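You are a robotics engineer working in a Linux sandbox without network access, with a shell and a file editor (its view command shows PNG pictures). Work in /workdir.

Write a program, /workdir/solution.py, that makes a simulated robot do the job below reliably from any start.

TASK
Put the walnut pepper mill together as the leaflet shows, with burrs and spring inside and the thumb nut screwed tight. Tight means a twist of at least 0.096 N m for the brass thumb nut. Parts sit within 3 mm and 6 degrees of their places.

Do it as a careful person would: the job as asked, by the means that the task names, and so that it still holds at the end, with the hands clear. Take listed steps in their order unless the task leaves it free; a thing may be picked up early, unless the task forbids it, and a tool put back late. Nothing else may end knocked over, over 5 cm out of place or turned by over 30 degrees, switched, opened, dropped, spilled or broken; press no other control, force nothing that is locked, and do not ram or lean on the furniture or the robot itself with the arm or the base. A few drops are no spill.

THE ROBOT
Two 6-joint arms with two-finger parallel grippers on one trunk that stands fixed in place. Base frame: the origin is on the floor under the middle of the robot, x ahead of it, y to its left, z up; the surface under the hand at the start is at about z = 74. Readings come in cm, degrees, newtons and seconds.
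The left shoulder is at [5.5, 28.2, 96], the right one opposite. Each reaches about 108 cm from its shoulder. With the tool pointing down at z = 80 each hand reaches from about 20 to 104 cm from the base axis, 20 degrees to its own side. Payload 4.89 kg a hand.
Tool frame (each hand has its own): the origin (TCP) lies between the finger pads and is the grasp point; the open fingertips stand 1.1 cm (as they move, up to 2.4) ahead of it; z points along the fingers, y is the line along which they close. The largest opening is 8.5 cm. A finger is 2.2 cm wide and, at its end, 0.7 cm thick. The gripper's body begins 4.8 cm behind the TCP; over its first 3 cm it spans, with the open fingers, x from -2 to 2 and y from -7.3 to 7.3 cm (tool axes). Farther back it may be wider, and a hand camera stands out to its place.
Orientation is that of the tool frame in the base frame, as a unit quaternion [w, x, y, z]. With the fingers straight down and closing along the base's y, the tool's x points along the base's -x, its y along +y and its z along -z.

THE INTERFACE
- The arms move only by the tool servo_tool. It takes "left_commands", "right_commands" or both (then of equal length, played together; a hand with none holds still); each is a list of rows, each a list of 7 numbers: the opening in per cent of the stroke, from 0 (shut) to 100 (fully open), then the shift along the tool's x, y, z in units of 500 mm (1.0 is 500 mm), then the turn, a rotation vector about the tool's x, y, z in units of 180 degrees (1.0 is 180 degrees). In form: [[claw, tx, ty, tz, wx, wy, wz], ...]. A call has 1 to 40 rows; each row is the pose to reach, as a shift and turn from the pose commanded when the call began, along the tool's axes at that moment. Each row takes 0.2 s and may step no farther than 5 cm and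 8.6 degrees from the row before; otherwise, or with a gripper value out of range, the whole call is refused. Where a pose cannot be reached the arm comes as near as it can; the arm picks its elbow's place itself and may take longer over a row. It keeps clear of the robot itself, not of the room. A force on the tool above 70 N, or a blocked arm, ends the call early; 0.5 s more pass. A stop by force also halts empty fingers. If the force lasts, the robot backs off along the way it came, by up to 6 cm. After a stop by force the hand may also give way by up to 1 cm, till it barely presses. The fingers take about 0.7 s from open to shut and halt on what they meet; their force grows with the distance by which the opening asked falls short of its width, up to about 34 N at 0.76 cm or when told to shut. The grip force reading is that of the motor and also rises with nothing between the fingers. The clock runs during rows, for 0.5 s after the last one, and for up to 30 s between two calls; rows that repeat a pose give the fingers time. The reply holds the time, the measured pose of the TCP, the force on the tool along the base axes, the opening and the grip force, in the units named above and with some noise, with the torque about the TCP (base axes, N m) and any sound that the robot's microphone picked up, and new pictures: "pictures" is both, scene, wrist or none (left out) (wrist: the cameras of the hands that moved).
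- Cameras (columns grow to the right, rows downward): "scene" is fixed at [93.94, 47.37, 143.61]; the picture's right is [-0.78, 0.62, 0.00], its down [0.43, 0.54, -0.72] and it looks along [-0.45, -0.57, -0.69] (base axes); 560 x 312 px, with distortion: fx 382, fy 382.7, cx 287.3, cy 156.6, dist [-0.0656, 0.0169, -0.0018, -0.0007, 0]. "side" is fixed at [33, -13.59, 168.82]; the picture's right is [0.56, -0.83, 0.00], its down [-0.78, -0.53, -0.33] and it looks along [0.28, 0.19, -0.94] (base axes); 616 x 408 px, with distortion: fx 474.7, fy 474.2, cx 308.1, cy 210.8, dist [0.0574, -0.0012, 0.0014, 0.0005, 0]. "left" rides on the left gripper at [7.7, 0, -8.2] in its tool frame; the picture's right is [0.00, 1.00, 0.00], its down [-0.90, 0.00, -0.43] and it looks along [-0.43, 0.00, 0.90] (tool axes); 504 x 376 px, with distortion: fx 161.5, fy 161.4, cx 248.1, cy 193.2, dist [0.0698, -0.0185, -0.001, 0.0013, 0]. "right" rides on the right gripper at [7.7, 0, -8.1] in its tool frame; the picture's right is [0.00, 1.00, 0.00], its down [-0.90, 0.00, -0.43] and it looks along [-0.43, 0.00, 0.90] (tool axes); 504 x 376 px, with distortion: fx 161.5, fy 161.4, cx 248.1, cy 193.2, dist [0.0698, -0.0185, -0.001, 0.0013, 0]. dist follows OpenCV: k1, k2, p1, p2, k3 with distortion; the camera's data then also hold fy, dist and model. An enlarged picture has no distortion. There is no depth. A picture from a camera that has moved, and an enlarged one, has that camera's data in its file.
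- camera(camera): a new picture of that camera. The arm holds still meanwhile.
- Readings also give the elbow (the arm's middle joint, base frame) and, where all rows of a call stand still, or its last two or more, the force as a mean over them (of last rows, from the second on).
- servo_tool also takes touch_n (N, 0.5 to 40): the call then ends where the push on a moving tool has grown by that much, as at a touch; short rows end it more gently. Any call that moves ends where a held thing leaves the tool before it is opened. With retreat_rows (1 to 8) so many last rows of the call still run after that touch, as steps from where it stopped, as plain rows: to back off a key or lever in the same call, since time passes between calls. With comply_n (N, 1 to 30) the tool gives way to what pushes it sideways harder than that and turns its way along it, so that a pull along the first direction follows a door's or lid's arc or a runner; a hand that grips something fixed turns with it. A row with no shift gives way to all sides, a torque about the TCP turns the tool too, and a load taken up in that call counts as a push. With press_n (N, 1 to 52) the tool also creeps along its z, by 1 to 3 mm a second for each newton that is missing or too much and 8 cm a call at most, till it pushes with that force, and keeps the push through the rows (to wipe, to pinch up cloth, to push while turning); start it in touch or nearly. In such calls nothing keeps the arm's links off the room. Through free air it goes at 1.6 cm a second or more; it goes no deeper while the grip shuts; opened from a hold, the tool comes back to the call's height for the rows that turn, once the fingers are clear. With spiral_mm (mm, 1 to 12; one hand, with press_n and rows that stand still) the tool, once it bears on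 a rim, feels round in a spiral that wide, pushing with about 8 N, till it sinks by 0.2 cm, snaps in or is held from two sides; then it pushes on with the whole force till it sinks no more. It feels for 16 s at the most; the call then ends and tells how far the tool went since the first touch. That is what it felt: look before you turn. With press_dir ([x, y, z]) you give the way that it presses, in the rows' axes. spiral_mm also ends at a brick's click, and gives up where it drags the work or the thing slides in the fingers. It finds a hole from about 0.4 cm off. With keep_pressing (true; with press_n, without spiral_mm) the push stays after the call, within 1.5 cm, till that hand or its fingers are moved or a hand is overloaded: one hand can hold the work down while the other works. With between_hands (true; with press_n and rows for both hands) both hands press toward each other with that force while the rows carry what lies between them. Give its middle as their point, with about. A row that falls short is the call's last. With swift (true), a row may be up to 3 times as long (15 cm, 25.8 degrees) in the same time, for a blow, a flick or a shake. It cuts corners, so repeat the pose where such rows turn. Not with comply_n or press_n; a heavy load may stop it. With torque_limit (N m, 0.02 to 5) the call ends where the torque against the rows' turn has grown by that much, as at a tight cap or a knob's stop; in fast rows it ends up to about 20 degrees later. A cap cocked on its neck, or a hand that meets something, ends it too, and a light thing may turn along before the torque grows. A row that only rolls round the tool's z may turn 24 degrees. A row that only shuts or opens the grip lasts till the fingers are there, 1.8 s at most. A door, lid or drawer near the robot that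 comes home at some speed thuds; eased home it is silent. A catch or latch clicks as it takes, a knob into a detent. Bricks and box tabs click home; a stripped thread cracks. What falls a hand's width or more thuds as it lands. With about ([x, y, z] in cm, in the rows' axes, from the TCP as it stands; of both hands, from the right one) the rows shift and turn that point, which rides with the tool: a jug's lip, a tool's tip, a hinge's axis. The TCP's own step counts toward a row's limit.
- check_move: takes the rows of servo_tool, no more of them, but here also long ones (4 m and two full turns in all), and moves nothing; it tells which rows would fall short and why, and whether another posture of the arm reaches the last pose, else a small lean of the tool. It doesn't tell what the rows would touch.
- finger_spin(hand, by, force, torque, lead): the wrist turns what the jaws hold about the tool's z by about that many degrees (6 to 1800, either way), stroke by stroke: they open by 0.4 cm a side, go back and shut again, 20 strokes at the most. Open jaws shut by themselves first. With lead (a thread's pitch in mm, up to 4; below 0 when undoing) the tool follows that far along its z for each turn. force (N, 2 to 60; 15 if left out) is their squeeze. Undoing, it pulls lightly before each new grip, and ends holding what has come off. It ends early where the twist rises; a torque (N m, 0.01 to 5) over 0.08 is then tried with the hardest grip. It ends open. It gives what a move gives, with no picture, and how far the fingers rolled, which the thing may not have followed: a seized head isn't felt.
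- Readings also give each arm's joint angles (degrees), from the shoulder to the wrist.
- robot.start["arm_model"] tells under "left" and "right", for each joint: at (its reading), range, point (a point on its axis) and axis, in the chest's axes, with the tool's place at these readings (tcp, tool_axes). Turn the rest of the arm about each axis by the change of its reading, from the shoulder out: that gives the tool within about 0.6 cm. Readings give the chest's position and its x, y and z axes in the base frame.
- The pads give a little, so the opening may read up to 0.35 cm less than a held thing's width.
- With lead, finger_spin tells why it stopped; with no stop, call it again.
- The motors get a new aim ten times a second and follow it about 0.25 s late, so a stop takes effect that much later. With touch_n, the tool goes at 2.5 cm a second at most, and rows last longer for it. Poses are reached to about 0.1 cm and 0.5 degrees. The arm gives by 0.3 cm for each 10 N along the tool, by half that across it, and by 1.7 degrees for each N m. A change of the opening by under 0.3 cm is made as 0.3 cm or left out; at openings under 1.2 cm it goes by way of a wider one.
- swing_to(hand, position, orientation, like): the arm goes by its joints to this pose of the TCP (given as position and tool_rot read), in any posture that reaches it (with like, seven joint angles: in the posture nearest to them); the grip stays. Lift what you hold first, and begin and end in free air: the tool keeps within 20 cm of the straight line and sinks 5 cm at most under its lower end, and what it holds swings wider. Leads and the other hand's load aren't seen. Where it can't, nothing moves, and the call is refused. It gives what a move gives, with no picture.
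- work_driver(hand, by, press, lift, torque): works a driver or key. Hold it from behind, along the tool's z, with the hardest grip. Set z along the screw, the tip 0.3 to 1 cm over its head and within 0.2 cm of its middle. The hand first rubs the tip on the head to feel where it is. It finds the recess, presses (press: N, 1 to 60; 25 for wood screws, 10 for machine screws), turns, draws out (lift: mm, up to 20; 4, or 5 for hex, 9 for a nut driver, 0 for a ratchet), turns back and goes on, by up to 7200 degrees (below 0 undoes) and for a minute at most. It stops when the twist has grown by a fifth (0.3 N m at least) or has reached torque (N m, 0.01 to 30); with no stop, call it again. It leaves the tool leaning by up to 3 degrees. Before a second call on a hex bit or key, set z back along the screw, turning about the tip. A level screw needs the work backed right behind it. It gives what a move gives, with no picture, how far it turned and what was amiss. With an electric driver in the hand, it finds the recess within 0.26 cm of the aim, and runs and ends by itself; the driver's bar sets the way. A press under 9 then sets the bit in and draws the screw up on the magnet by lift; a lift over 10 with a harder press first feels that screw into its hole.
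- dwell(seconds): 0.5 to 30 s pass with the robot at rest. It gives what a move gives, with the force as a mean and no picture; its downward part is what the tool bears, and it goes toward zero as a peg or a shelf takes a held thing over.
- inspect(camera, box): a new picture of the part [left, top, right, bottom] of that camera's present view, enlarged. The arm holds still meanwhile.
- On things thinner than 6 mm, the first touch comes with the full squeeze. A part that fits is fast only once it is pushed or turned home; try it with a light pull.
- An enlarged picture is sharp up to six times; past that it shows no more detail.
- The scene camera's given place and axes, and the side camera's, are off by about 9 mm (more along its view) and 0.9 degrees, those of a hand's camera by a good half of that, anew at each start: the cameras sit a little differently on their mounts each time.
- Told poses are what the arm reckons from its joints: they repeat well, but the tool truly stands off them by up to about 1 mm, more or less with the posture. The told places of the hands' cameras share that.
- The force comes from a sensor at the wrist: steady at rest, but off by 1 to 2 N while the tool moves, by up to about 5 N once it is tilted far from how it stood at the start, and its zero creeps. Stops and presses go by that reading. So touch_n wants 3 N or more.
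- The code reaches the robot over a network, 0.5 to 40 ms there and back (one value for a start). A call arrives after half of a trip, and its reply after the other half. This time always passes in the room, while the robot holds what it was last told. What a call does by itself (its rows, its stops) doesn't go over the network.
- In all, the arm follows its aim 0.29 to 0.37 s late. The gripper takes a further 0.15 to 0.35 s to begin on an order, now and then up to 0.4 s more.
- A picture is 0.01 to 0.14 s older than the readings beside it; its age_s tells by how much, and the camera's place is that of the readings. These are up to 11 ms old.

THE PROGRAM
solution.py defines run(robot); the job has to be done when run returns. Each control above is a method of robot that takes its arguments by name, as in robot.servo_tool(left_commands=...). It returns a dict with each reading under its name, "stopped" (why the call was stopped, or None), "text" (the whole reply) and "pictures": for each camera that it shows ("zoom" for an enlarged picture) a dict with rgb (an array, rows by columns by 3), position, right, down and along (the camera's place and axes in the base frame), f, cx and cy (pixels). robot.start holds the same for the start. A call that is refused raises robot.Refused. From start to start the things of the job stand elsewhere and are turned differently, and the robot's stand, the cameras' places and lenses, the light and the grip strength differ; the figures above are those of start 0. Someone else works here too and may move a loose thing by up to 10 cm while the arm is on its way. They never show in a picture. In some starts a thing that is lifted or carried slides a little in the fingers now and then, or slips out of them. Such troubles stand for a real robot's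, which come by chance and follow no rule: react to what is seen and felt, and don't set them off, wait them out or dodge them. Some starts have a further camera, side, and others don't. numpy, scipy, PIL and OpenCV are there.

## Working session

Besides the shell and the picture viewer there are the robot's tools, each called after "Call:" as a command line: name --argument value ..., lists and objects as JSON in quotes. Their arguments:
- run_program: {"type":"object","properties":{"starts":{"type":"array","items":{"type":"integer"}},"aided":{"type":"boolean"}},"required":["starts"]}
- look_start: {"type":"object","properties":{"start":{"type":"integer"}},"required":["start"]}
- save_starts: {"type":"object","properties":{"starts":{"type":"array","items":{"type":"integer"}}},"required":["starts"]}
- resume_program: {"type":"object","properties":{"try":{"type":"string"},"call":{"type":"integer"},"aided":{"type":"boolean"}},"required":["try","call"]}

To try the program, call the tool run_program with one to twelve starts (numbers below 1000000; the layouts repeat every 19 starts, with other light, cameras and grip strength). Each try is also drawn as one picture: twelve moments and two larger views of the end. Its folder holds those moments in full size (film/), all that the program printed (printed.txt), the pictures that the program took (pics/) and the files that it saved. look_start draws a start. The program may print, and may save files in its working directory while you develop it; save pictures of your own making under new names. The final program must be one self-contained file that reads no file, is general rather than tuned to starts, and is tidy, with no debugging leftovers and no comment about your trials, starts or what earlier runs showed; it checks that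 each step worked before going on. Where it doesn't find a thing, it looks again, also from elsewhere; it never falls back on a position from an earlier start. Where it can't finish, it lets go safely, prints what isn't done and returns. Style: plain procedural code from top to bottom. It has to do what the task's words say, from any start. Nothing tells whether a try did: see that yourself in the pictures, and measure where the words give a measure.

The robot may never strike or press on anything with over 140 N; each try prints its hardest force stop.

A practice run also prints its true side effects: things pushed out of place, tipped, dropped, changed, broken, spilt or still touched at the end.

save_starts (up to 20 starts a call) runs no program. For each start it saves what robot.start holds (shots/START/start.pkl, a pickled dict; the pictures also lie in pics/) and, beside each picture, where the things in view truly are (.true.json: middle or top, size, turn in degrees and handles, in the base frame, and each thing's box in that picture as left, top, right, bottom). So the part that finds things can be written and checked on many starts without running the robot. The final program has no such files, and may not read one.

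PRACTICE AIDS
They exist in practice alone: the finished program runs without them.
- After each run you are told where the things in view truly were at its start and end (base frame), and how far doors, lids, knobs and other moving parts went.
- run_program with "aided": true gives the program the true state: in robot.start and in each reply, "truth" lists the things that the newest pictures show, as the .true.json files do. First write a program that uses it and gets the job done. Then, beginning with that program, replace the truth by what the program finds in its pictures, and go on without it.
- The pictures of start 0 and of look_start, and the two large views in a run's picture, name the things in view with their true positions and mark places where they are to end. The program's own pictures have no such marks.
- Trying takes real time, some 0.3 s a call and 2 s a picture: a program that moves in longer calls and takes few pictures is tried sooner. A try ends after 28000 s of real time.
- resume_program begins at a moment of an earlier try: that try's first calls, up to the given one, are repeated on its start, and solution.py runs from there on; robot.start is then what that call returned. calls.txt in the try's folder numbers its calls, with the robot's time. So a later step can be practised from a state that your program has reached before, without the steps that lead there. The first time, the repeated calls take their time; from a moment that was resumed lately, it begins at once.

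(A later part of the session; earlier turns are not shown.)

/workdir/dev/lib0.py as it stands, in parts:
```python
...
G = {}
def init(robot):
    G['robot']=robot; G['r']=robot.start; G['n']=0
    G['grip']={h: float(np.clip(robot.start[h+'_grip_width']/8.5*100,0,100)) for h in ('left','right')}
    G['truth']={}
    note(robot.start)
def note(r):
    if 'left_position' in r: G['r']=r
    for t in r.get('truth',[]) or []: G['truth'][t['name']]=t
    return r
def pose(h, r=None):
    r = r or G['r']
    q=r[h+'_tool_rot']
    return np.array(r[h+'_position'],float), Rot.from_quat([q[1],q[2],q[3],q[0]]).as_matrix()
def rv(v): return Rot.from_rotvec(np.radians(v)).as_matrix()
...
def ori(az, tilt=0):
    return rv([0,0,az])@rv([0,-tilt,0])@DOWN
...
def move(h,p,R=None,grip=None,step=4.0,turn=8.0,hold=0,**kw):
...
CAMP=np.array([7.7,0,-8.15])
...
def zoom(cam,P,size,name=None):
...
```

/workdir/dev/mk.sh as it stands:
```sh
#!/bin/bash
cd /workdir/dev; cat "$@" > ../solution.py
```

View /workdir/pics/s.png

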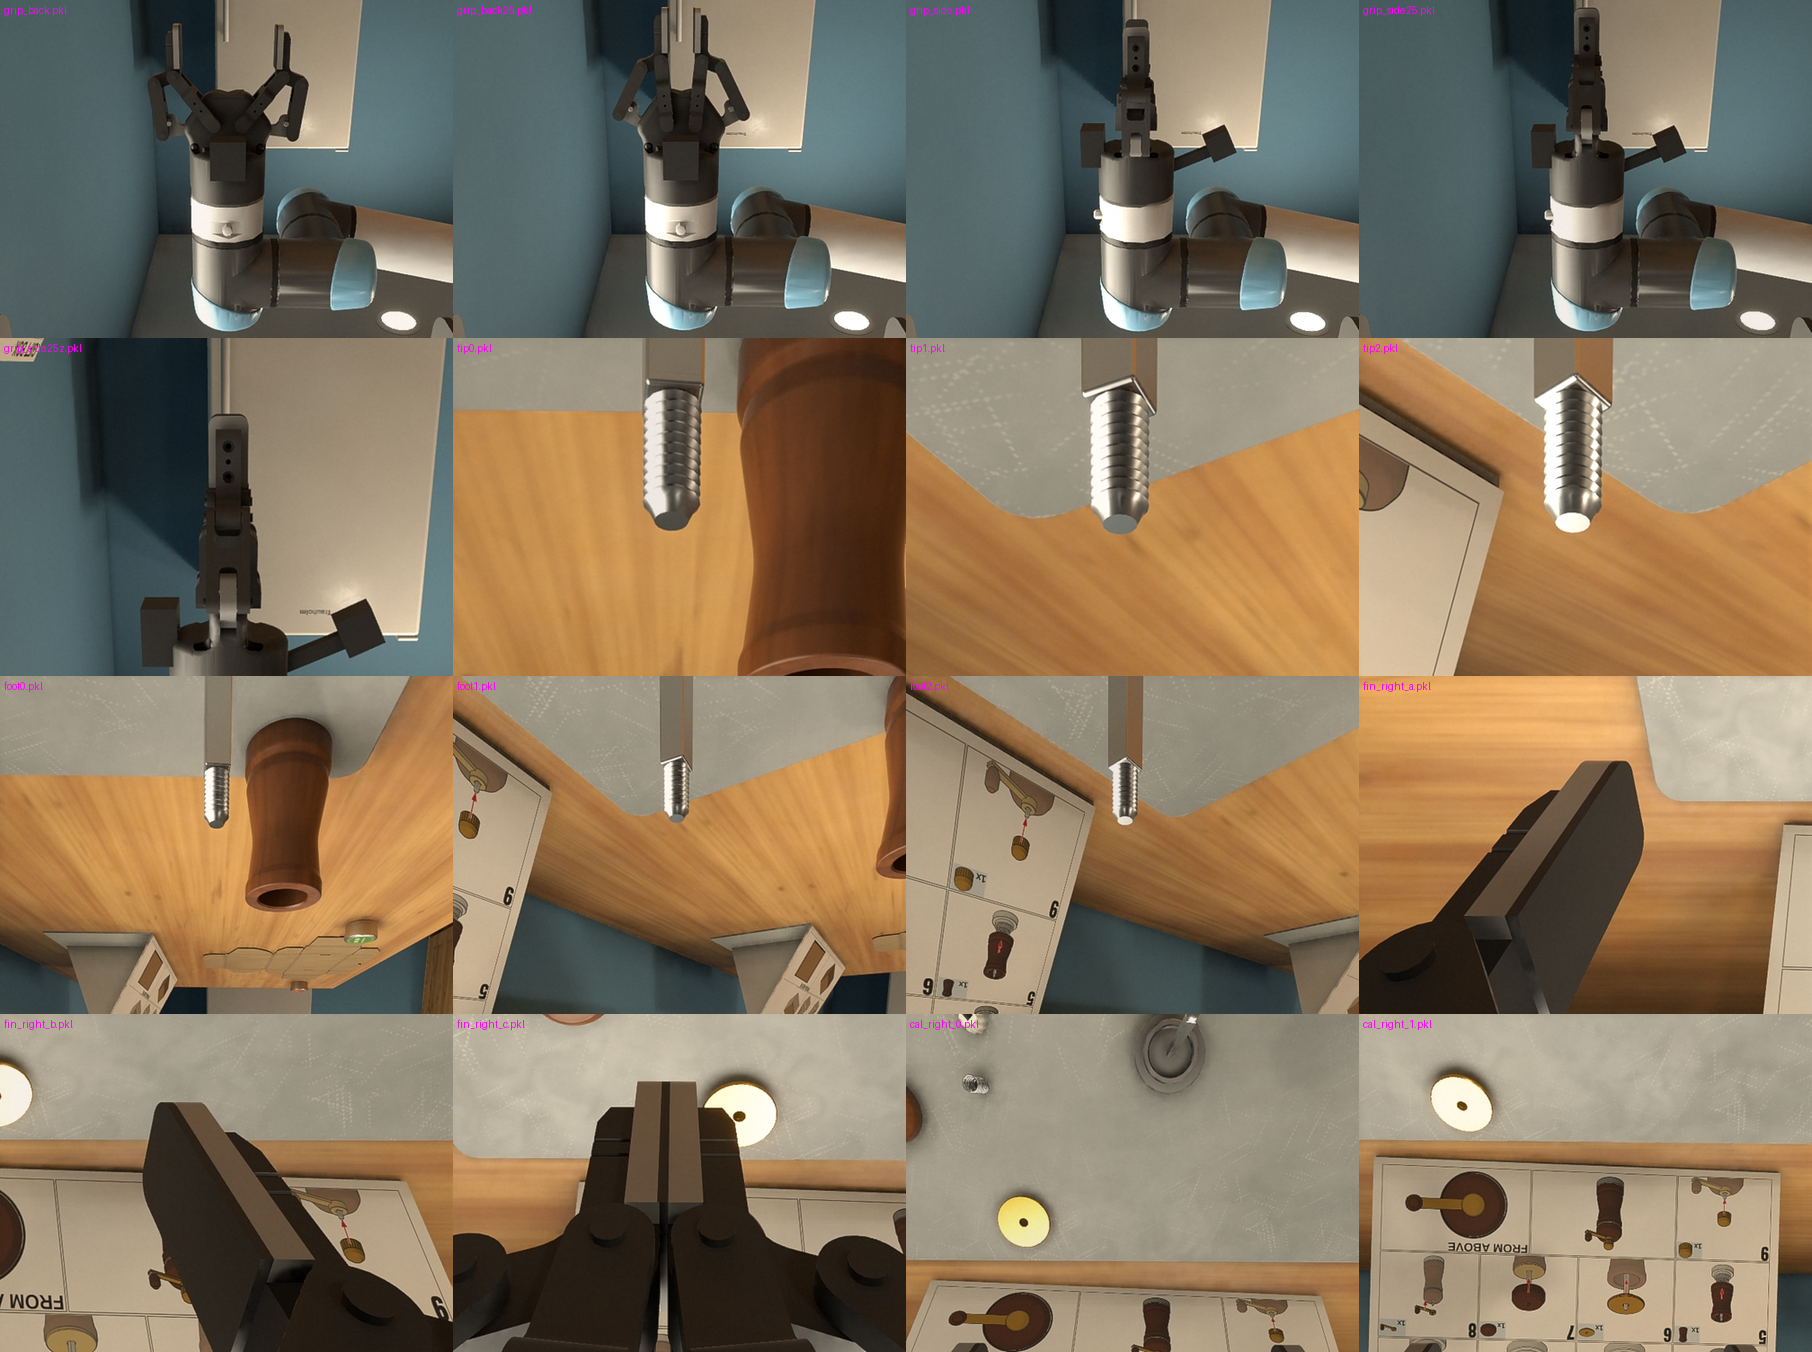

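```bash
cd /workdir/dev; cat > ba.py <<'EOF'
import numpy as np, cv2, pickle, glob, sys, itertools
from scipy.spatial.transform import Rotation as Rot
from scipy.optimize import least_squares
np.set_printoptions(precision=3, suppress=True, linewidth=160)
def axes(z):
    A=np.array([z['right'],z['down'],z['along']]).T
    u,s,v=np.linalg.svd(A); return u@v
def corrected(z,c):
    A=axes(z)
    return z['position']+A@c[:3], A@Rot.from_rotvec(np.radians(c[3:6])).as_matrix()
def rays(z,c,uv):
    p,A=corrected(z,c)
    k=1+(c[6] if len(c)>6 else 0)
    d=np.c_[(uv[:,0]-z['cx'])/z['f']/k,(uv[:,1]-z['cy'])/z['f']/k,np.ones(len(uv))]@A.T
    return p,d/np.linalg.norm(d,axis=1)[:,None]
def calib(Z,nf=6,verbose=True):
    sift=cv2.SIFT_create(contrastThreshold=0.015,enable_precise_upscale=True)
    F=[]
    for z in Z:
        k,d=sift.detectAndCompute(cv2.cvtColor(z['rgb'],cv2.COLOR_RGB2GRAY),None)
        F.append((np.array([x.pt for x in k]),d))
    M=[]
    for i,j in itertools.combinations(range(len(Z)),2):
        m=cv2.BFMatcher().knnMatch(F[i][1],F[j][1],k=2)
        m=[a for a,b in m if a.distance<0.75*b.distance]
        if len(m)<5: continue
        M.append((i,j,F[i][0][[a.queryIdx for a in m]],F[j][0][[a.trainIdx for a in m]]))
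    def res(c,M):
        out=[]
        for i,j,a,b in M:
            p,d=rays(Z[i],c,a); q,e=rays(Z[j],c,b)
            n=np.cross(d,e); n/=np.linalg.norm(n,axis=1)[:,None]
            out.append(n@(q-p))
        return out
    c=np.zeros(nf)
    for th,fs in [(2,.3),(.5,.1),(.15,.03)]:
        M=[(i,j,a[abs(r)<th],b[abs(r)<th]) for (i,j,a,b),r in zip(M,res(c,M))]
        s=least_squares(lambda c:np.concatenate(res(c,M)),c,loss='cauchy',f_scale=fs); c=s.x
    if verbose:
        for (i,j,a,b),r in zip(M,res(c,M)):
            if len(r)>8: print(i,j,len(r),'med %.3f mad %.3f'%(np.median(r),np.median(abs(r-np.median(r)))),end=' | ')
        print()
    return c
if __name__=='__main__':
    D=sys.argv[1]
    for h in('right','left'):
        Z=[pickle.load(open(f,'rb')) for f in sorted(glob.glob(f'{D}/cal_{h}_*.pkl'))]
        print(h,[ (z['f'],z['cx'],z['cy']) for z in Z[:2]])
        for z in Z[:3]:
            p,R=z['tool'][h]; print(R.T@(z['position']-p), (R.T@axes(z)).ravel())
        print(calib(Z)); print(calib(Z,7,False)); print(calib(Z[::2],6,False)); print(calib(Z[1::2],6,False))
EOF
python3 ba.py ../runs/004_start0
```

```text
right [(413.1, 252.8, 304.9), (413.1, 252.8, 304.9)]
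[ 7.7    0.014 -8.06 ] [-0.001 -0.903 -0.43   1.    -0.001 -0.    -0.    -0.43   0.903]
[ 7.74  0.03 -8.12] [ 0.002 -0.903 -0.43   1.     0.002 -0.     0.001 -0.43   0.903]
[ 7.698  0.051 -8.083] [-0.001 -0.903 -0.429  1.    -0.001 -0.002  0.001 -0.43   0.903]
0 1 12 med 0.012 mad 0.038 | 0 2 13 med -0.037 mad 0.042 | 0 4 17 med 0.016 mad 0.019 | 0 5 15 med 0.014 mad 0.035 | 0 6 11 med -0.051 mad 0.009 | 1 2 65 med -0.030 mad 0.019 | 1 3 27 med -0.010 mad 0.015 | 1 4 21 med 0.005 mad 0.026 | 1 5 10 med 0.030 mad 0.025 | 1 6 15 med -0.008 mad 0.018 | 1 7 33 med -0.082 mad 0.034 | 2 3 51 med 0.014 mad 0.017 | 2 5 21 med 0.023 mad 0.033 | 2 6 21 med -0.017 mad 0.009 | 2 7 43 med -0.016 mad 0.034 | 3 5 15 med -0.007 mad 0.025 | 3 6 12 med 0.011 mad 0.009 | 3 7 28 med 0.041 mad 0.025 | 5 6 29 med 0.009 mad 0.034 | 
[ 0.235  0.55   0.236  0.049 -0.192 -0.327]
[ 0.229  0.56   0.153  0.056 -0.181 -0.337  0.003]
[ 0.184  0.599 -0.332  0.294  0.008 -1.326]
[ 0.363  0.142  0.399 -0.313 -0.564 -0.18 ]
left [(413.1, 252.8, 304.9), (413.1, 252.8, 304.9)]
[ 7.67  0.07 -8.16] [-0.    -0.903 -0.43   1.     0.    -0.001  0.001 -0.43   0.903]
[ 7.686  0.051 -8.12 ] [-0.001 -0.903 -0.43   1.    -0.    -0.002  0.002 -0.43   0.903]
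[ 7.699  0.061 -8.128] [-0.    -0.902 -0.431  1.     0.001 -0.002  0.003 -0.431  0.902]
0 1 28 med 0.025 mad 0.027 | 0 2 24 med 0.009 mad 0.037 | 0 4 26 med -0.014 mad 0.028 | 0 5 12 med 0.005 mad 0.063 | 0 6 19 med 0.008 mad 0.067 | 1 2 104 med -0.013 mad 0.029 | 1 3 69 med -0.004 mad 0.041 | 1 4 88 med -0.000 mad 0.030 | 1 5 49 med 0.002 mad 0.035 | 1 6 58 med 0.008 mad 0.030 | 1 7 103 med -0.015 mad 0.020 | 2 3 89 med 0.007 mad 0.028 | 2 4 52 med 0.005 mad 0.030 | 2 5 41 med -0.011 mad 0.033 | 2 6 68 med 0.002 mad 0.031 | 2 7 85 med -0.002 mad 0.027 | 3 4 13 med -0.011 mad 0.044 | 3 5 31 med -0.031 mad 0.038 | 3 6 38 med -0.010 mad 0.035 | 3 7 78 med -0.007 mad 0.032 | 4 5 44 med 0.012 mad 0.026 | 4 6 50 med 0.001 mad 0.029 | 4 7 9 med -0.017 mad 0.025 | 5 6 72 med -0.002 mad 0.025 | 6 7 16 med 0.005 mad 0.043 | 
[-0.594  0.104  0.82  -0.369  0.243 -0.157]
[-0.595  0.107  0.788 -0.367  0.245 -0.157  0.001]
[-0.662  0.108  0.897 -0.359  0.371 -0.279]
[-0.574  0.147  0.72  -0.367  0.201 -0.195]
```

```bash
cd /workdir/dev; cat > meas.py <<'EOF'
from ba import *
from PIL import Image, ImageDraw
CAL={'right':np.array([0.235,0.55,0.236,0.049,-0.192,-0.327]),'left':np.array([-0.594,0.104,0.82,-0.369,0.243,-0.157])}
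def project(z,P,cal=None):
    p,A=corrected(z,(cal or CAL)[z['cam']] if z['cam'] in CAL else np.zeros(6))
    d=(np.array(P,float)-p)@A
    return np.stack([z['cx']+z['f']*d[...,0]/d[...,2],z['cy']+z['f']*d[...,1]/d[...,2]],-1)
def rectify(z,o,ex,ey,xr,yr,s=40,grid=1.0,cal=None):
    xs=np.arange(xr[0],xr[1],1/s); ys=np.arange(yr[1],yr[0],-1/s)
    P=np.array(o)+xs[None,:,None]*np.array(ex)+ys[:,None,None]*np.array(ey)
    u=project(z,P,cal).astype(np.float32)
    im=cv2.remap(z['rgb'],u[...,0],u[...,1],cv2.INTER_CUBIC)
    im=(255*(im/255.)**0.6).astype(np.uint8)
    m=Image.fromarray(im).convert('RGBA'); ov=Image.new('RGBA',m.size,(0,0,0,0)); d=ImageDraw.Draw(ov)
    if grid:
        for x in np.arange(np.ceil(xr[0]/grid)*grid,xr[1],grid):
            d.line([((x-xr[0])*s,0),((x-xr[0])*s,m.height)],fill=(0,255,255,70)); d.text(((x-xr[0])*s+2,2),'%g'%round(x,2),fill=(255,0,255,255))
        for y in np.arange(np.ceil(yr[0]/grid)*grid,yr[1],grid):
            d.line([(0,(yr[1]-y)*s),(m.width,(yr[1]-y)*s)],fill=(0,255,255,70)); d.text((2,(yr[1]-y)*s+1),'%g'%round(y,2),fill=(255,0,255,255))
    return Image.alpha_composite(m,ov).convert('RGB')
def hcat(ims,out):
    W=Image.new('RGB',(sum(m.width for m in ims),max(m.height for m in ims))); x=0
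    for m in ims: W.paste(m,(x,0)); x+=m.width
    W.save(out)
def L(f): return pickle.load(open(f,'rb'))
EOF
python3 - <<'EOF'
from meas import *
D='../runs/004_start0/'
ims=[]
for f,ax,xr,yr,s in [('grip_side25',0,(-8,11),(-32,4),26),('grip_back',1,(-9,16),(-32,4),26),('grip_back25',1,(-9,9),(-16,4),30)]:
    z=L(D+f+'.pkl'); p,R=z['tool']['left']
    ims.append(rectify(z,p,R[:,ax],R[:,2],xr,yr,s))
hcat(ims,'../pics/s.png')
EOF
```

```text
(no output)
```

View /workdir/pics/s.png

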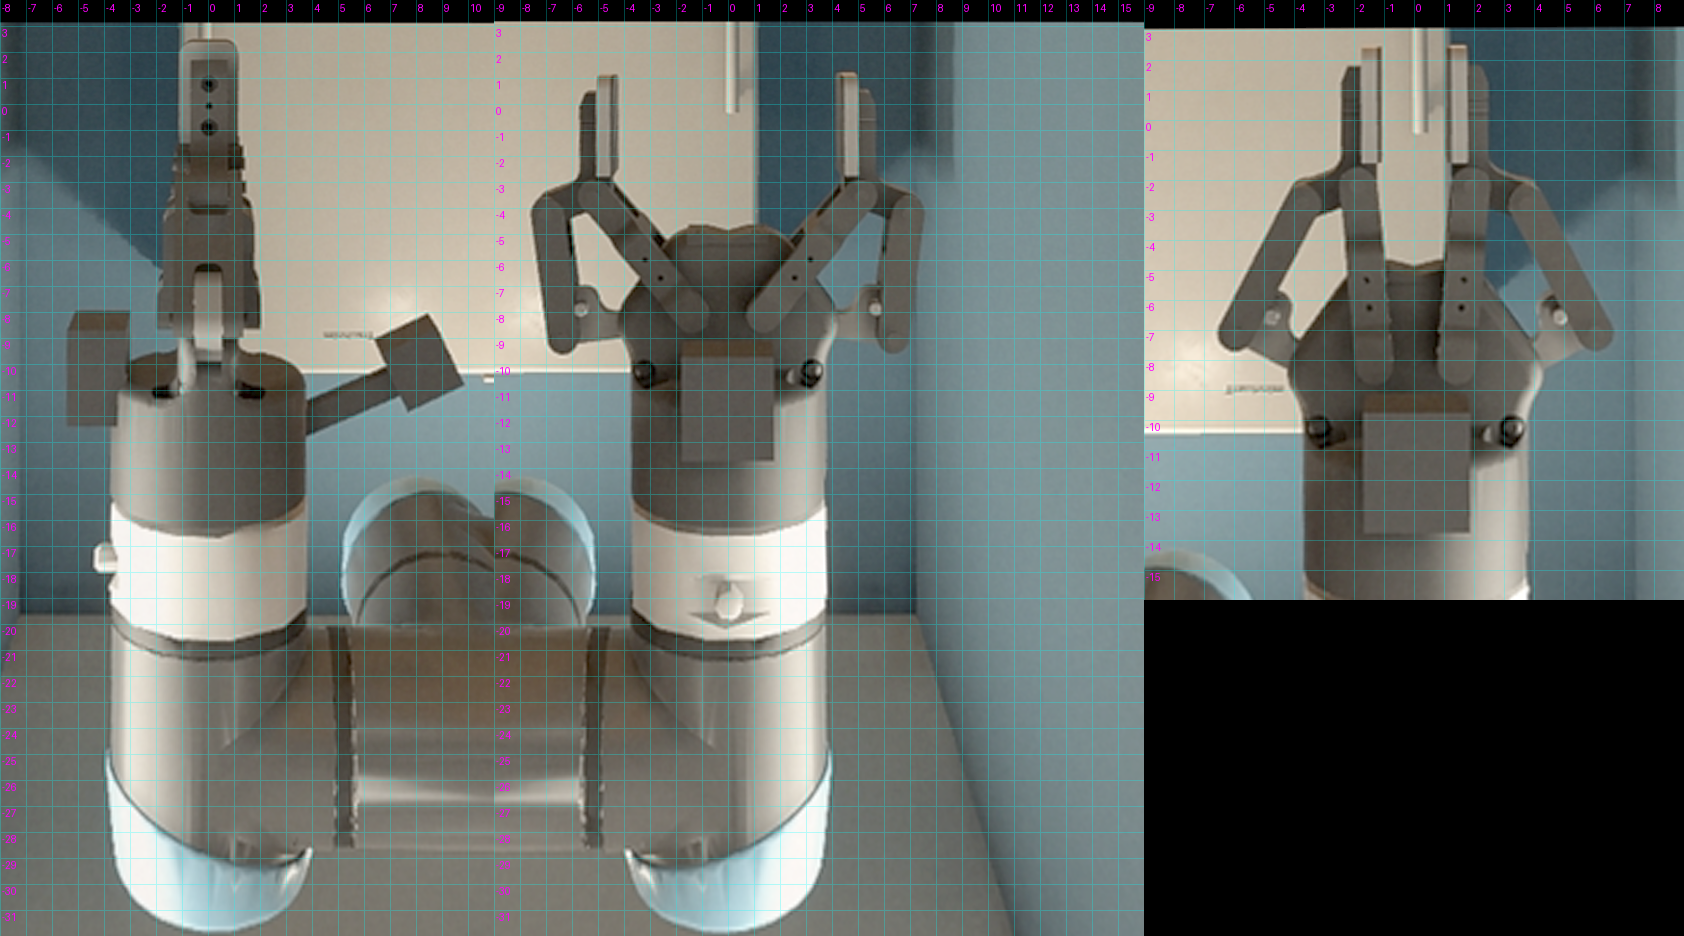

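```bash
cd /workdir/dev; cat > e3.py <<'EOF'
def campose(h):
    r=G['robot'].inspect(camera=h,box=[200,150,300,225]); z=r['pictures']['zoom']
    A=np.array([z['right'],z['down'],z['along']]).T
    return z['position'],A,r
def run(robot):
    init(robot)
    h='right'
    move(h,[62,-15,98],ori(60,-26),hold=2)
    p0,A0,r=campose(h); print(r.keys())
    def show(tag,r):
        p,A,_=campose(h)
        print(tag,r[h+'_position'],r[h+'_tool_rot'],r[h+'_ft_force'],r[h+'_wrist_torque'],'cam',p-p0,np.degrees(Rot.from_matrix(A@A0.T).as_rotvec()),r[h+'_joint angles'])
    for k in range(4):
        r=note(robot.dwell(seconds=0.5)); show('dwell',r)
    print(r['text'])
    for d in [(0.1,0,0),(0.1,0,0),(0.03,0,0),(0.03,0,0),(-0.03,0,0),(-0.03,0,0),(-0.2,0,0),(0,0.05,0),(0,-0.05,0),(0,0,-2),(0,0,2),(3,0,0),(-3,0,0),(0,3,0),(0,-3,0),(0,0,0),(0,0,0)]:
        R=pose(h)[1]; v=R.T@d/50
        r=note(robot.servo_tool(right_commands=[[100,*v,0,0,0]]*2)); show(str(d),r)
        r=note(robot.dwell(seconds=0.5)); show('    dwell',r)
    for g in [0,25,40,60,80,100]:
        r=note(robot.servo_tool(right_commands=[[g,0,0,0,0,0,0]])); print(g,r['time'],r[h+'_grip_width'],r[h+'_grasp_force'])
    r=robot.check_move(right_commands=[[100,0,0,0,0,0,0.9],[100,0,0,-2,0,0,0]]); print(r)
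EOF
./mk.sh lib0.py e3.py
```

```text
(no output)
```

Call:
run_program --starts '[0]'

```text
start 0: the program ran to its end; ended at 51 s after 85 calls; force stops 0; side effects: none; picture: runs/005_start0/film.png
truly, at the start (base frame, cm): mill foot middle [61.8, -2.1, 82.6], turned 85.0 degrees; white cone burr middle [59.4, -17.4, 76.0], turned -50.0 degrees; grey ring burr middle [53.1, 5.6, 76.1], turned 170.0 degrees; steel spring middle [64.0, -17.7, 76.4], turned -45.0 degrees; walnut barrel middle [57.3, 18.5, 79.6], turned 161.0 degrees; brass bearing disc middle [75.5, -15.3, 75.7], turned -63.0 degrees; walnut mill head middle [66.0, -25.6, 76.4], turned -66.0 degrees; brass crank middle [49.6, -15.1, 75.1], turned 100.0 degrees; brass thumb nut middle [56.1, -5.4, 76.1], turned -23.0 degrees; grey plastic board middle [65.8, -7.0, 74.6], turned -90.0 degrees; pepper mill leaflet middle [92.7, -5.8, 87.3], turned -92.0 degrees
truly, at the end (base frame, cm): mill foot middle [61.8, -2.1, 82.6], turned 85.0 degrees; white cone burr middle [59.4, -17.4, 76.0], turned -50.0 degrees; grey ring burr middle [53.1, 5.6, 76.1], turned 170.0 degrees; steel spring middle [64.0, -17.7, 76.4], turned -45.0 degrees; walnut barrel middle [57.3, 18.5, 79.6], turned 161.0 degrees; brass bearing disc middle [75.5, -15.3, 75.7], turned -63.0 degrees; walnut mill head middle [66.0, -25.6, 76.4], turned -66.0 degrees; brass crank middle [49.6, -15.1, 75.1], turned 100.0 degrees; brass thumb nut middle [56.1, -5.4, 76.1], turned -23.0 degrees; grey plastic board middle [65.8, -7.0, 74.6], turned -90.0 degrees; pepper mill leaflet middle [92.7, -5.8, 87.3], turned -92.0 degrees
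96  0.   -0.04] [ 0.033 -0.027 -0.021] [18.9, 35.6, 0.0, 65.3, 80.6, 106.8, -37.9]
(-3, 0, 0) [62.03, -14.95, 98.03] [-0.194, -0.486, 0.845, -0.113] [0.8, 0.0, 0.5] [0.04, 0.1, -0.03] cam [ 0.01 -0.01 -0.01] [ 0.01  -0.033  0.012] [19.7, 31.8, 0.0, 71.2, 82.6, 106.5, -37.1]
    dwell [62.04, -14.97, 98.02] [-0.194, -0.486, 0.845, -0.113] [0.9, -0.1, 0.7] [0.06, 0.12, -0.04] cam [ 0.03 -0.02 -0.02] [ 0.004 -0.007 -0.005] [19.7, 31.9, 0.0, 71.2, 82.6, 106.5, -37.1]
(0, 3, 0) [61.99, -11.95, 98.05] [-0.195, -0.486, 0.844, -0.113] [0.2, -0.2, 0.3] [0.05, 0.02, -0.02] cam [-0.06  3.01  0.  ] [-0.006 -0.008  0.005] [22.0, 34.0, 0.0, 67.5, 80.4, 105.7, -34.9]
    dwell [61.99, -11.96, 98.07] [-0.195, -0.486, 0.845, -0.113] [0.2, -0.3, 0.3] [0.07, 0.02, -0.01] cam [-0.06  2.99  0.01] [ 0.021 -0.012 -0.016] [22.0, 34.0, 0.0, 67.5, 80.5, 105.7, -34.9]
(0, -3, 0) [62.0, -14.97, 98.03] [-0.195, -0.486, 0.845, -0.113] [0.0, 0.2, -0.4] [-0.06, 0.03, 0.02] cam [-0.05 -0.05  0.04] [ 0.036 -0.014 -0.04 ] [19.7, 31.8, 0.0, 71.3, 82.6, 106.5, -37.1]
    dwell [62.0, -14.96, 98.02] [-0.195, -0.486, 0.845, -0.113] [0.1, 0.2, -0.4] [-0.06, 0.06, 0.01] cam [-0.04 -0.02  0.02] [ 0.018 -0.009 -0.026] [19.7, 31.8, 0.0, 71.2, 82.6, 106.5, -37.1]
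(0, 0, 0) [62.0, -14.96, 98.02] [-0.195, -0.486, 0.845, -0.113] [0.0, 0.2, -0.3] [-0.05, 0.04, 0.02] cam [-0.05 -0.02  0.03] [ 0.018 -0.012 -0.026] [19.7, 31.8, 0.0, 71.2, 82.6, 106.5, -37.1]
    dwell [62.0, -14.96, 98.02] [-0.195, -0.486, 0.845, -0.113] [0.2, 0.3, -0.6] [-0.08, 0.07, 0.01] cam [-0.04 -0.02  0.03] [ 0.018 -0.009 -0.027] [19.7, 31.8, 0.0, 71.2, 82.6, 106.5, -37.1]
(0, 0, 0) [62.0, -14.96, 98.02] [-0.195, -0.486, 0.845, -0.113] [0.1, 0.2, -0.6] [-0.06, 0.05, 0.0] cam [-0.04 -0.02  0.03] [ 0.018 -0.012 -0.027] [19.7, 31.8, 0.0, 71.2, 82.6, 106.5, -37.1]
    dwell [62.0, -14.96, 98.02] [-0.195, -0.486, 0.845, -0.113] [0.3, 0.2, -0.4] [-0.05, 0.07, 0.0] cam [-0.05 -0.02  0.03] [ 0.018 -0.009 -0.026] [19.7, 31.8, 0.0, 71.2, 82.6, 106.5, -37.1]
0 44.5 0.0 25.6
25 45.9 2.09 0.0
40 47.2 3.38 0.0
60 48.5 5.09 0.0
80 49.7 6.8 0.0
100 51.2 8.47 0.1
{'stopped': None, 'text': 'right hand would fall short: row 2 (row 2: joint 3 at its end (1 is at the shoulder); short by 80.5 cm and 131.0 degrees; no clear posture reaches the last pose from here)', 'right hand would fall short': 'row 2 (row 2: joint 3 at its end (1 is at the shoulder); short by 80.5 cm and 131.0 degrees; no clear posture reaches the last pose from here)', 'pictures': {}}
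```

```bash
cd /workdir; cat runs/005_start0/printed.txt
```

```text
move right to [ 62 -15  98] err [0.04 0.05 0.05] rot [-0.063 -0.017 -0.018] F [-0.5, -0.7, 0.5] w 8.51 stop None t 2.9
dict_keys(['stopped', 'text', '5.04 times; it has an f, cx and cy of its own', 'pictures'])
dwell [62.04, -14.96, 98.05] [-0.195, -0.486, 0.845, -0.113] [-0.2, -0.6, 0.5] [0.12, -0.05, 0.0] cam [0. 0. 0.] [ 0.012 -0.016 -0.026] [19.7, 31.9, 0.0, 71.2, 82.6, 106.5, -37.1]
dwell [62.04, -14.96, 98.05] [-0.195, -0.486, 0.845, -0.113] [-0.5, -0.5, 0.4] [0.1, -0.08, 0.01] cam [ 0.   -0.01  0.  ] [ 0.012 -0.013 -0.029] [19.7, 31.9, 0.0, 71.2, 82.6, 106.5, -37.1]
dwell [62.04, -14.96, 98.05] [-0.195, -0.486, 0.845, -0.113] [-0.6, -0.6, 0.5] [0.11, -0.1, 0.02] cam [0. 0. 0.] [ 0.012 -0.016 -0.027] [19.7, 31.9, 0.0, 71.2, 82.6, 106.5, -37.1]
dwell [62.04, -14.96, 98.05] [-0.195, -0.486, 0.845, -0.113] [-0.4, -0.7, 0.5] [0.14, -0.08, 0.01] cam [0. 0. 0.] [ 0.012 -0.013 -0.027] [19.7, 31.9, 0.0, 71.2, 82.6, 106.5, -37.1]
time: 7.0
left_position: [66.91, 26.47, 105.52]
left_tool_rot: [0.0, 0.0, 1.0, 0.0]
left_ft_force: [0.1, -0.1, 0.2]
left_mean force: [0.24, -0.14, 0.02]
left_wrist_torque: [0.01, 0.02, 0.0]
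left_grip_width: 8.51
left_grasp_force: 0.1
left_joint angles: [2.0, 17.5, 0.0, 82.5, 100.0, 90.0, 2.0]
left_elbow: [18.79, 40.89, 136.5]
right_position: [62.04, -14.96, 98.05]
right_tool_rot: [-0.195, -0.486, 0.845, -0.113]
right_ft_force: [-0.4, -0.7, 0.5]
right_mean force: [-0.45, -0.65, 0.5]
right_wrist_torque: [0.14, -0.08, 0.01]
right_grip_width: 8.51
right_grasp_force: 0.1
right_joint angles: [19.7, 31.9, 0.0, 71.2, 82.6, 106.5, -37.1]
right_elbow: [26.9, -33.81, 132.1]
chest position: [0.0, 0.01, 96.01]
chest axes: [[1.0, 0.0, 0.0], [0.0, 1.0, 0.0], [0.0, 0.0, 1.0]]
(0.1, 0, 0) [62.12, -15.02, 98.03] [-0.195, -0.486, 0.845, -0.113] [0.3, -0.5, 0.4] [0.1, 0.02, -0.01] cam [ 0.06 -0.06 -0.02] [-0.005  0.004 -0.022] [19.7, 31.9, 0.0, 71.1, 82.6, 106.5, -37.2]
    dwell [62.12, -15.01, 98.04] [-0.195, -0.486, 0.845, -0.113] [0.2, -0.6, 0.2] [0.09, 0.02, -0.01] cam [ 0.05 -0.06 -0.02] [-0.003 -0.    -0.016] [19.7, 31.9, 0.0, 71.1, 82.6, 106.5, -37.2]
(0.1, 0, 0) [62.18, -14.94, 98.02] [-0.195, -0.486, 0.845, -0.113] [0.1, -0.5, 0.2] [0.11, 0.0, -0.01] cam [ 0.14  0.02 -0.02] [ 0.006 -0.035 -0.011] [19.7, 32.0, 0.0, 70.9, 82.5, 106.5, -37.1]
    dwell [62.18, -14.94, 98.03] [-0.195, -0.486, 0.845, -0.113] [0.1, -0.6, 0.2] [0.13, 0.0, -0.01] cam [ 0.14  0.01 -0.02] [ 0.008 -0.04  -0.013] [19.7, 32.0, 0.0, 70.9, 82.5, 106.5, -37.1]
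(0.03, 0, 0) [62.28, -15.0, 98.01] [-0.195, -0.486, 0.845, -0.113] [0.0, 0.6, 1.2] [-0.02, -0.04, 0.03] cam [ 0.22 -0.05 -0.01] [ 0.001 -0.019 -0.015] [19.6, 32.1, 0.0, 70.8, 82.5, 106.5, -37.2]
    dwell [62.28, -15.0, 98.02] [-0.195, -0.486, 0.845, -0.113] [-0.2, 0.6, 1.1] [-0.02, -0.06, 0.05] cam [ 0.21 -0.05 -0.01] [ 0.001 -0.022 -0.013] [19.6, 32.1, 0.0, 70.8, 82.5, 106.5, -37.2]
(0.03, 0, 0) [62.28, -14.99, 98.02] [-0.195, -0.486, 0.845, -0.113] [0.0, 0.6, 1.1] [-0.02, -0.04, 0.03] cam [ 0.22 -0.05 -0.01] [ 0.001 -0.022 -0.013] [19.6, 32.1, 0.0, 70.8, 82.5, 106.5, -37.2]
    dwell [62.28, -15.0, 98.02] [-0.195, -0.486, 0.845, -0.113] [-0.1, 0.8, 1.0] [-0.04, -0.05, 0.04] cam [ 0.21 -0.05 -0.01] [ 0.001 -0.022 -0.013] [19.6, 32.1, 0.0, 70.8, 82.5, 106.5, -37.2]
(-0.03, 0, 0) [62.28, -15.0, 98.02] [-0.195, -0.486, 0.845, -0.113] [0.0, 0.5, 0.9] [-0.01, -0.04, 0.03] cam [ 0.22 -0.05 -0.01] [ 0.001 -0.022 -0.013] [19.6, 32.1, 0.0, 70.8, 82.5, 106.5, -37.2]
    dwell [62.28, -15.0, 98.02] [-0.195, -0.486, 0.845, -0.113] [0.0, 0.5, 1.0] [-0.01, -0.05, 0.03] cam [ 0.21 -0.05 -0.01] [ 0.001 -0.022 -0.013] [19.6, 32.1, 0.0, 70.8, 82.5, 106.5, -37.2]
(-0.03, 0, 0) [62.28, -14.99, 98.02] [-0.195, -0.486, 0.845, -0.113] [0.0, 0.5, 1.0] [-0.01, -0.03, 0.03] cam [ 0.22 -0.05 -0.01] [ 0.001 -0.022 -0.013] [19.6, 32.1, 0.0, 70.8, 82.5, 106.5, -37.2]
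    dwell [62.28, -15.0, 98.02] [-0.195, -0.486, 0.845, -0.113] [-0.1, 0.4, 0.9] [0.0, -0.05, 0.04] cam [ 0.21 -0.05 -0.01] [ 0.001 -0.022 -0.013] [19.6, 32.1, 0.0, 70.8, 82.5, 106.5, -37.2]
(-0.2, 0, 0) [62.03, -14.95, 98.04] [-0.195, -0.486, 0.845, -0.113] [-0.1, 0.0, 0.0] [0.0, -0.01, 0.01] cam [-0.02  0.01 -0.02] [ 0.007 -0.015 -0.017] [19.7, 31.8, 0.0, 71.2, 82.6, 106.5, -37.1]
    dwell [62.03, -14.95, 98.03] [-0.195, -0.486, 0.845, -0.113] [-0.1, -0.1, 0.2] [0.02, -0.02, 0.01] cam [-0.01  0.01 -0.03] [ 0.006 -0.008 -0.021] [19.7, 31.9, 0.0, 71.2, 82.6, 106.5, -37.1]
(0, 0.05, 0) [62.03, -14.95, 98.04] [-0.195, -0.486, 0.845, -0.113] [-0.1, 0.1, 0.1] [0.0, -0.01, 0.02] cam [-0.01  0.   -0.02] [ 0.006 -0.011 -0.021] [19.7, 31.8, 0.0, 71.2, 82.6, 106.5, -37.1]
    dwell [62.03, -14.95, 98.04] [-0.195, -0.486, 0.845, -0.113] [-0.2, 0.1, 0.0] [-0.01, -0.01, 0.01] cam [-0.01  0.   -0.03] [ 0.006 -0.008 -0.021] [19.7, 31.8, 0.0, 71.2, 82.6, 106.5, -37.1]
(0, -0.05, 0) [62.03, -14.95, 98.04] [-0.195, -0.486, 0.845, -0.113] [-0.2, -0.1, 0.0] [0.01, -0.03, 0.01] cam [-0.01  0.01 -0.03] [ 0.006 -0.011 -0.021] [19.7, 31.8, 0.0, 71.2, 82.6, 106.5, -37.1]
    dwell [62.03, -14.95, 98.04] [-0.195, -0.486, 0.845, -0.113] [-0.3, -0.2, 0.1] [0.03, -0.04, 0.01] cam [-0.01  0.01 -0.03] [ 0.006 -0.008 -0.021] [19.7, 31.8, 0.0, 71.2, 82.6, 106.5, -37.1]
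(0, 0, -2) [62.05, -14.96, 96.02] [-0.195, -0.486, 0.845, -0.113] [0.6, 0.1, 0.7] [0.01, 0.08, 0.0] cam [-0.02  0.01 -2.04] [ 0.017 -0.014 -0.021] [19.7, 32.6, 0.0, 73.1, 85.2, 106.5, -37.1]
    dwell [62.05, -14.96, 96.03] [-0.195, -0.486, 0.845, -0.113] [0.4, 0.1, 0.6] [0.01, 0.05, 0.01] cam [-0.02  0.   -2.04] [ 0.027 -0.016 -0.021] [19.7, 32.6, 0.0, 73.1, 85.2, 106.5, -37.1]
(0, 0, 2) [62.04, -14.97, 98.01] [-0.195, -0.486, 0.845, -0.113] [0.4, 0.0, -0.2] [-0.01, 0.08, -0.03] cam [-0.02 -0.02 -0.05] [ 0.021 -0.012 -0.006] [19.7, 31.8, 0.0, 71.2, 82.6, 106.5, -37.1]
    dwell [62.04, -14.96, 98.0] [-0.195, -0.486, 0.845, -0.113] [0.3, 0.0, 0.0] [0.0, 0.06, -0.02] cam [-0.02 -0.02 -0.05] [ 0.009 -0.008 -0.008] [19.7, 31.8, 0.0, 71.2, 82.6, 106.5, -37.1]
(3, 0, 0) [65.02, -14.97, 97.99] [-0.196, -0.486, 0.845, -0.113] [-0.7, -0.3, 0.9] [0.08, -0.1, 0.01] cam [ 2.98  0.   -0.04] [ 0.028  0.002 -0.029] [18.9, 35.6, 0.0, 65.2, 80.6, 106.7, -37.9]
    dwell [65.01, -14.96, 97.99] [-0.194, -0.486, 0.845, -0.113] [-1.0, -0.1, 1.0] [0.06, -0.14, 0.04] cam [ 2.96  0.   -0.04] [ 0.033 -0.027 -0.021] [18.9, 35.6, 0.0, 65.3, 80.6, 106.8, -37.9]
(-3, 0, 0) [62.03, -14.95, 98.03] [-0.194, -0.486, 0.845, -0.113] [0.8, 0.0, 0.5] [0.04, 0.1, -0.03] cam [ 0.01 -0.01 -0.01] [ 0.01  -0.033  0.012] [19.7, 31.8, 0.0, 71.2, 82.6, 106.5, -37.1]
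    dwell [62.04, -14.97, 98.02] [-0.194, -0.486, 0.845, -0.113] [0.9, -0.1, 0.7] [0.06, 0.12, -0.04] cam [ 0.03 -0.02 -0.02] [ 0.004 -0.007 -0.005] [19.7, 31.9, 0.0, 71.2, 82.6, 106.5, -37.1]
(0, 3, 0) [61.99, -11.95, 98.05] [-0.195, -0.486, 0.844, -0.113] [0.2, -0.2, 0.3] [0.05, 0.02, -0.02] cam [-0.06  3.01  0.  ] [-0.006 -0.008  0.005] [22.0, 34.0, 0.0, 67.5, 80.4, 105.7, -34.9]
    dwell [61.99, -11.96, 98.07] [-0.195, -0.486, 0.845, -0.113] [0.2, -0.3, 0.3] [0.07, 0.02, -0.01] cam [-0.06  2.99  0.01] [ 0.021 -0.012 -0.016] [22.0, 34.0, 0.0, 67.5, 80.5, 105.7, -34.9]
(0, -3, 0) [62.0, -14.97, 98.03] [-0.195, -0.486, 0.845, -0.113] [0.0, 0.2, -0.4] [-0.06, 0.03, 0.02] cam [-0.05 -0.05  0.04] [ 0.036 -0.014 -0.04 ] [19.7, 31.8, 0.0, 71.3, 82.6, 106.5, -37.1]
    dwell [62.0, -14.96, 98.02] [-0.195, -0.486, 0.845, -0.113] [0.1, 0.2, -0.4] [-0.06, 0.06, 0.01] cam [-0.04 -0.02  0.02] [ 0.018 -0.009 -0.026] [19.7, 31.8, 0.0, 71.2, 82.6, 106.5, -37.1]
(0, 0, 0) [62.0, -14.96, 98.02] [-0.195, -0.486, 0.845, -0.113] [0.0, 0.2, -0.3] [-0.05, 0.04, 0.02] cam [-0.05 -0.02  0.03] [ 0.018 -0.012 -0.026] [19.7, 31.8, 0.0, 71.2, 82.6, 106.5, -37.1]
    dwell [62.0, -14.96, 98.02] [-0.195, -0.486, 0.845, -0.113] [0.2, 0.3, -0.6] [-0.08, 0.07, 0.01] cam [-0.04 -0.02  0.03] [ 0.018 -0.009 -0.027] [19.7, 31.8, 0.0, 71.2, 82.6, 106.5, -37.1]
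(0, 0, 0) [62.0, -14.96, 98.02] [-0.195, -0.486, 0.845, -0.113] [0.1, 0.2, -0.6] [-0.06, 0.05, 0.0] cam [-0.04 -0.02  0.03] [ 0.018 -0.012 -0.027] [19.7, 31.8, 0.0, 71.2, 82.6, 106.5, -37.1]
    dwell [62.0, -14.96, 98.02] [-0.195, -0.486, 0.845, -0.113] [0.3, 0.2, -0.4] [-0.05, 0.07, 0.0] cam [-0.05 -0.02  0.03] [ 0.018 -0.009 -0.026] [19.7, 31.8, 0.0, 71.2, 82.6, 106.5, -37.1]
0 44.5 0.0 25.6
25 45.9 2.09 0.0
40 47.2 3.38 0.0
60 48.5 5.09 0.0
80 49.7 6.8 0.0
100 51.2 8.47 0.1
{'stopped': None, 'text': 'right hand would fall short: row 2 (row 2: joint 3 at its end (1 is at the shoulder); short by 80.5 cm and 131.0 degrees; no clear posture reaches the last pose from here)', 'right hand would fall short': 'row 2 (row 2: joint 3 at its end (1 is at the shoulder); short by 80.5 cm and 131.0 degrees; no clear posture reaches the last pose from here)', 'pictures': {}}
```

```bash
cd /workdir/dev
sed -i 's/^    print(.move.,h.*/    if r["stopped"]: print("move",h,p,r["stopped"])/' lib0.py
cat > e4.py <<'EOF'
def tipz(w): return 1.1+1.3*np.sqrt(max(0,1-(w/8.5)**2))
def run(robot):
    init(robot)
    T=G['truth']
    for n,gz,w,az in [('white cone burr',0.3,1.9,0),('steel spring',1.2,1.3,0),('brass thumb nut',0.6,2,0),('brass crank',0.2,1.7,0),('walnut mill head',1.0,5.2,0),('brass bearing disc',0.4,5,0),('grey ring burr',0.9,3.2,0),('mill foot',12.2,.5,-5),('walnut barrel',7.6,5.2,0)]:
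        h,o,s=('right','left',1) if n!='walnut barrel' else ('left','right',-1)
        t=T[n]; c=np.array(t['centre']); c[2]=t['foot_top_z'][0]+gz+tipz(w)
        if n=='brass crank':
            az=t['yaw']-180; c[:2]-=2.4*np.array([np.cos(np.radians(t['yaw'])),np.sin(np.radians(t['yaw']))])
        if n=='brass thumb nut': az=-30
        if n=='steel spring': az=10
        if n=='grey ring burr': az=45
        if n=='mill foot': az=t['yaw']-90
        R=ori(az)
        move(o,[60,s*40,100],ori(0))
        move(h,[c[0],c[1],97],R,grip=min(100,(w+1.5)/8.5*100))
        move(h,c,R,hold=1)
        r=move(h,c,R,grip=0,hold=5)
        print(n,r[h+'_grip_width'],r[h+'_grasp_force'],r[h+'_ft_force'])
        move(h,[c[0],c[1],108 if n=='mill foot' else 102],R)
        S=np.array([60,-5*s,106.]); move(h,S+[0,0,0],ori(90*s),hold=2)
        print('   weight',robot.dwell(seconds=1)[h+'_mean force'])
        Ro=ori(90*s,-90)
        mid=t['size'][2]/2 if n!='mill foot' else 1
        P=S-[0,0,tipz(w)+gz-mid]
        dist={'walnut barrel':18,'mill foot':14}.get(n,13)
        nm=n.split()[-1] if 'burr' not in n else n.split()[1]
        move(o,P+[0,s*(dist+12),0]-Ro@CAMP,Ro)
        move(o,P+[0,s*dist,0]-Ro@CAMP,Ro,hold=2)
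        sz={'mill foot':5,'brass crank':7}.get(n,max(t['size'])*1.25)
        zoom(o,P,sz,nm+'_a')
        move(h,S,ori(0),hold=2)
        zoom(o,P,sz,nm+'_b')
        if n!='mill foot':
            move(o,P+[0,s*(dist+2),0]-Ro@CAMP,Ro,hold=2)
            for k,a in enumerate([45,80]):
                R2=rv([a*s,0,0])@ori(0)
                move(h,P-R2@[0,0,S[2]-P[2]],R2,hold=2)
                zoom(o,P,sz,nm+'_u%d'%k)
            move(h,S,ori(0))
        else:
            move(o,P+[0,s*dist,12]-Ro@CAMP,Ro,hold=2)
            zoom(o,P,sz,nm+'_u0')
        move(o,[60,s*35,100],Ro)
        move(o,[60,s*40,100],ori(0))
        move(h,[c[0],c[1],108 if n=='mill foot' else 102],R)
        move(h,c+[0,0,1],R); move(h,c+[0,0,0.05],R,hold=1)
        move(h,c,R,grip=min(100,(w+1.5)/8.5*100),hold=4)
        move(h,[c[0],c[1],100],R)
EOF
./mk.sh lib0.py e4.py
```

```text
(no output)
```

Call:
run_program --starts '[0]' --aided true

```text
start 0: the program ran to its end; ended at 402 s after 221 calls; force stops 1, the hardest at 70 N; side effects: none; picture: runs/006_start0/film.png
truly, at the start (base frame, cm): mill foot middle [61.8, -2.1, 82.6], turned 85.0 degrees; white cone burr middle [59.4, -17.4, 76.0], turned -50.0 degrees; grey ring burr middle [53.1, 5.6, 76.1], turned 170.0 degrees; steel spring middle [64.0, -17.7, 76.4], turned -45.0 degrees; walnut barrel middle [57.3, 18.5, 79.6], turned 161.0 degrees; brass bearing disc middle [75.5, -15.3, 75.7], turned -63.0 degrees; walnut mill head middle [66.0, -25.6, 76.4], turned -66.0 degrees; brass crank middle [49.6, -15.1, 75.1], turned 100.0 degrees; brass thumb nut middle [56.1, -5.4, 76.1], turned -23.0 degrees; grey plastic board middle [65.8, -7.0, 74.6], turned -90.0 degrees; pepper mill leaflet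 middle [92.7, -5.8, 87.3], turned -92.0 degrees
truly, at the end (base frame, cm): mill foot middle [61.9, -2.0, 82.6], turned 85.0 degrees; white cone burr middle [59.5, -17.4, 76.0], turned -50.0 degrees; grey ring burr middle [52.8, 4.6, 76.1], turned 156.0 degrees; steel spring middle [64.2, -17.6, 76.4], turned -47.0 degrees; walnut barrel middle [57.5, 5.3, 79.6], turned 165.0 degrees; brass bearing disc middle [75.8, -15.1, 75.7], turned -63.0 degrees; walnut mill head middle [66.2, -25.5, 76.4], turned -66.0 degrees; brass crank middle [48.7, -15.2, 75.1], turned 103.0 degrees; brass thumb nut middle [56.4, -5.5, 76.1], turned -22.0 degrees; grey plastic board middle [66.0, -6.9, 74.6], turned -90.0 degrees; pepper mill leaflet middle [92.7, -5.8, 87.3], turned -92.0 degrees
truly, parts that move: brown gift box right inner wall turns from 90 (shut) to 0 (open) degrees: -0 at the start, -0 to -0 on the way, -0 at the end; brown gift box right lid wing turns from 90 (shut) to 0 (open) degrees: 0 at the start, 0 to 0 on the way, 0 at the end; brown gift box right back ear turns from 90 (shut) to 0 (open) degrees: 0 at the start, 0 to 0 on the way, 0 at the end; brown gift box right wall top turns from 90 (shut) to 0 (open) degrees: -0 at the start, -0 to -0 on the way, -0 at the end
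white cone burr 2.01 34.1 [-0.5, -0.2, 0.5]
   weight [-0.5, 0.21, 1.15]
steel spring 1.29 33.6 [0.0, 0.1, 0.6]
   weight [0.07, -0.42, -0.21]
brass thumb nut 1.98 34.0 [-0.6, -0.1, 0.7]
   weight [-0.51, -0.42, -0.43]
move right [ 50.017 -17.464  76.574] stopped in row 3 (right hand): the force on the tool passed its limit at 70 N (the readings are from after the stop); the commanded pose is now the measured one
brass crank 1.52 0.9 [-0.2, -0.9, 0.2]
   weight [-0.42, -0.75, 0.08]
walnut mill head 5.21 33.5 [-0.1, -0.4, 0.8]
   weight [-0.07, -0.46, -0.05]
brass bearing disc 5.02 33.4 [-0.5, -0.1, -0.1]
   weight [0.61, -0.59, -0.32]
grey ring burr 3.15 34.1 [-0.2, -0.4, 0.2]
   weight [-0.09, 0.27, 0.17]
mill foot 0.49 31.6 [-0.5, -0.6, 0.5]
   weight [-0.57, -0.24, -2.61]
walnut barrel 5.05 33.9 [-0.5, 1.1, 0.3]
   weight [-0.66, 0.55, -1.03]
```

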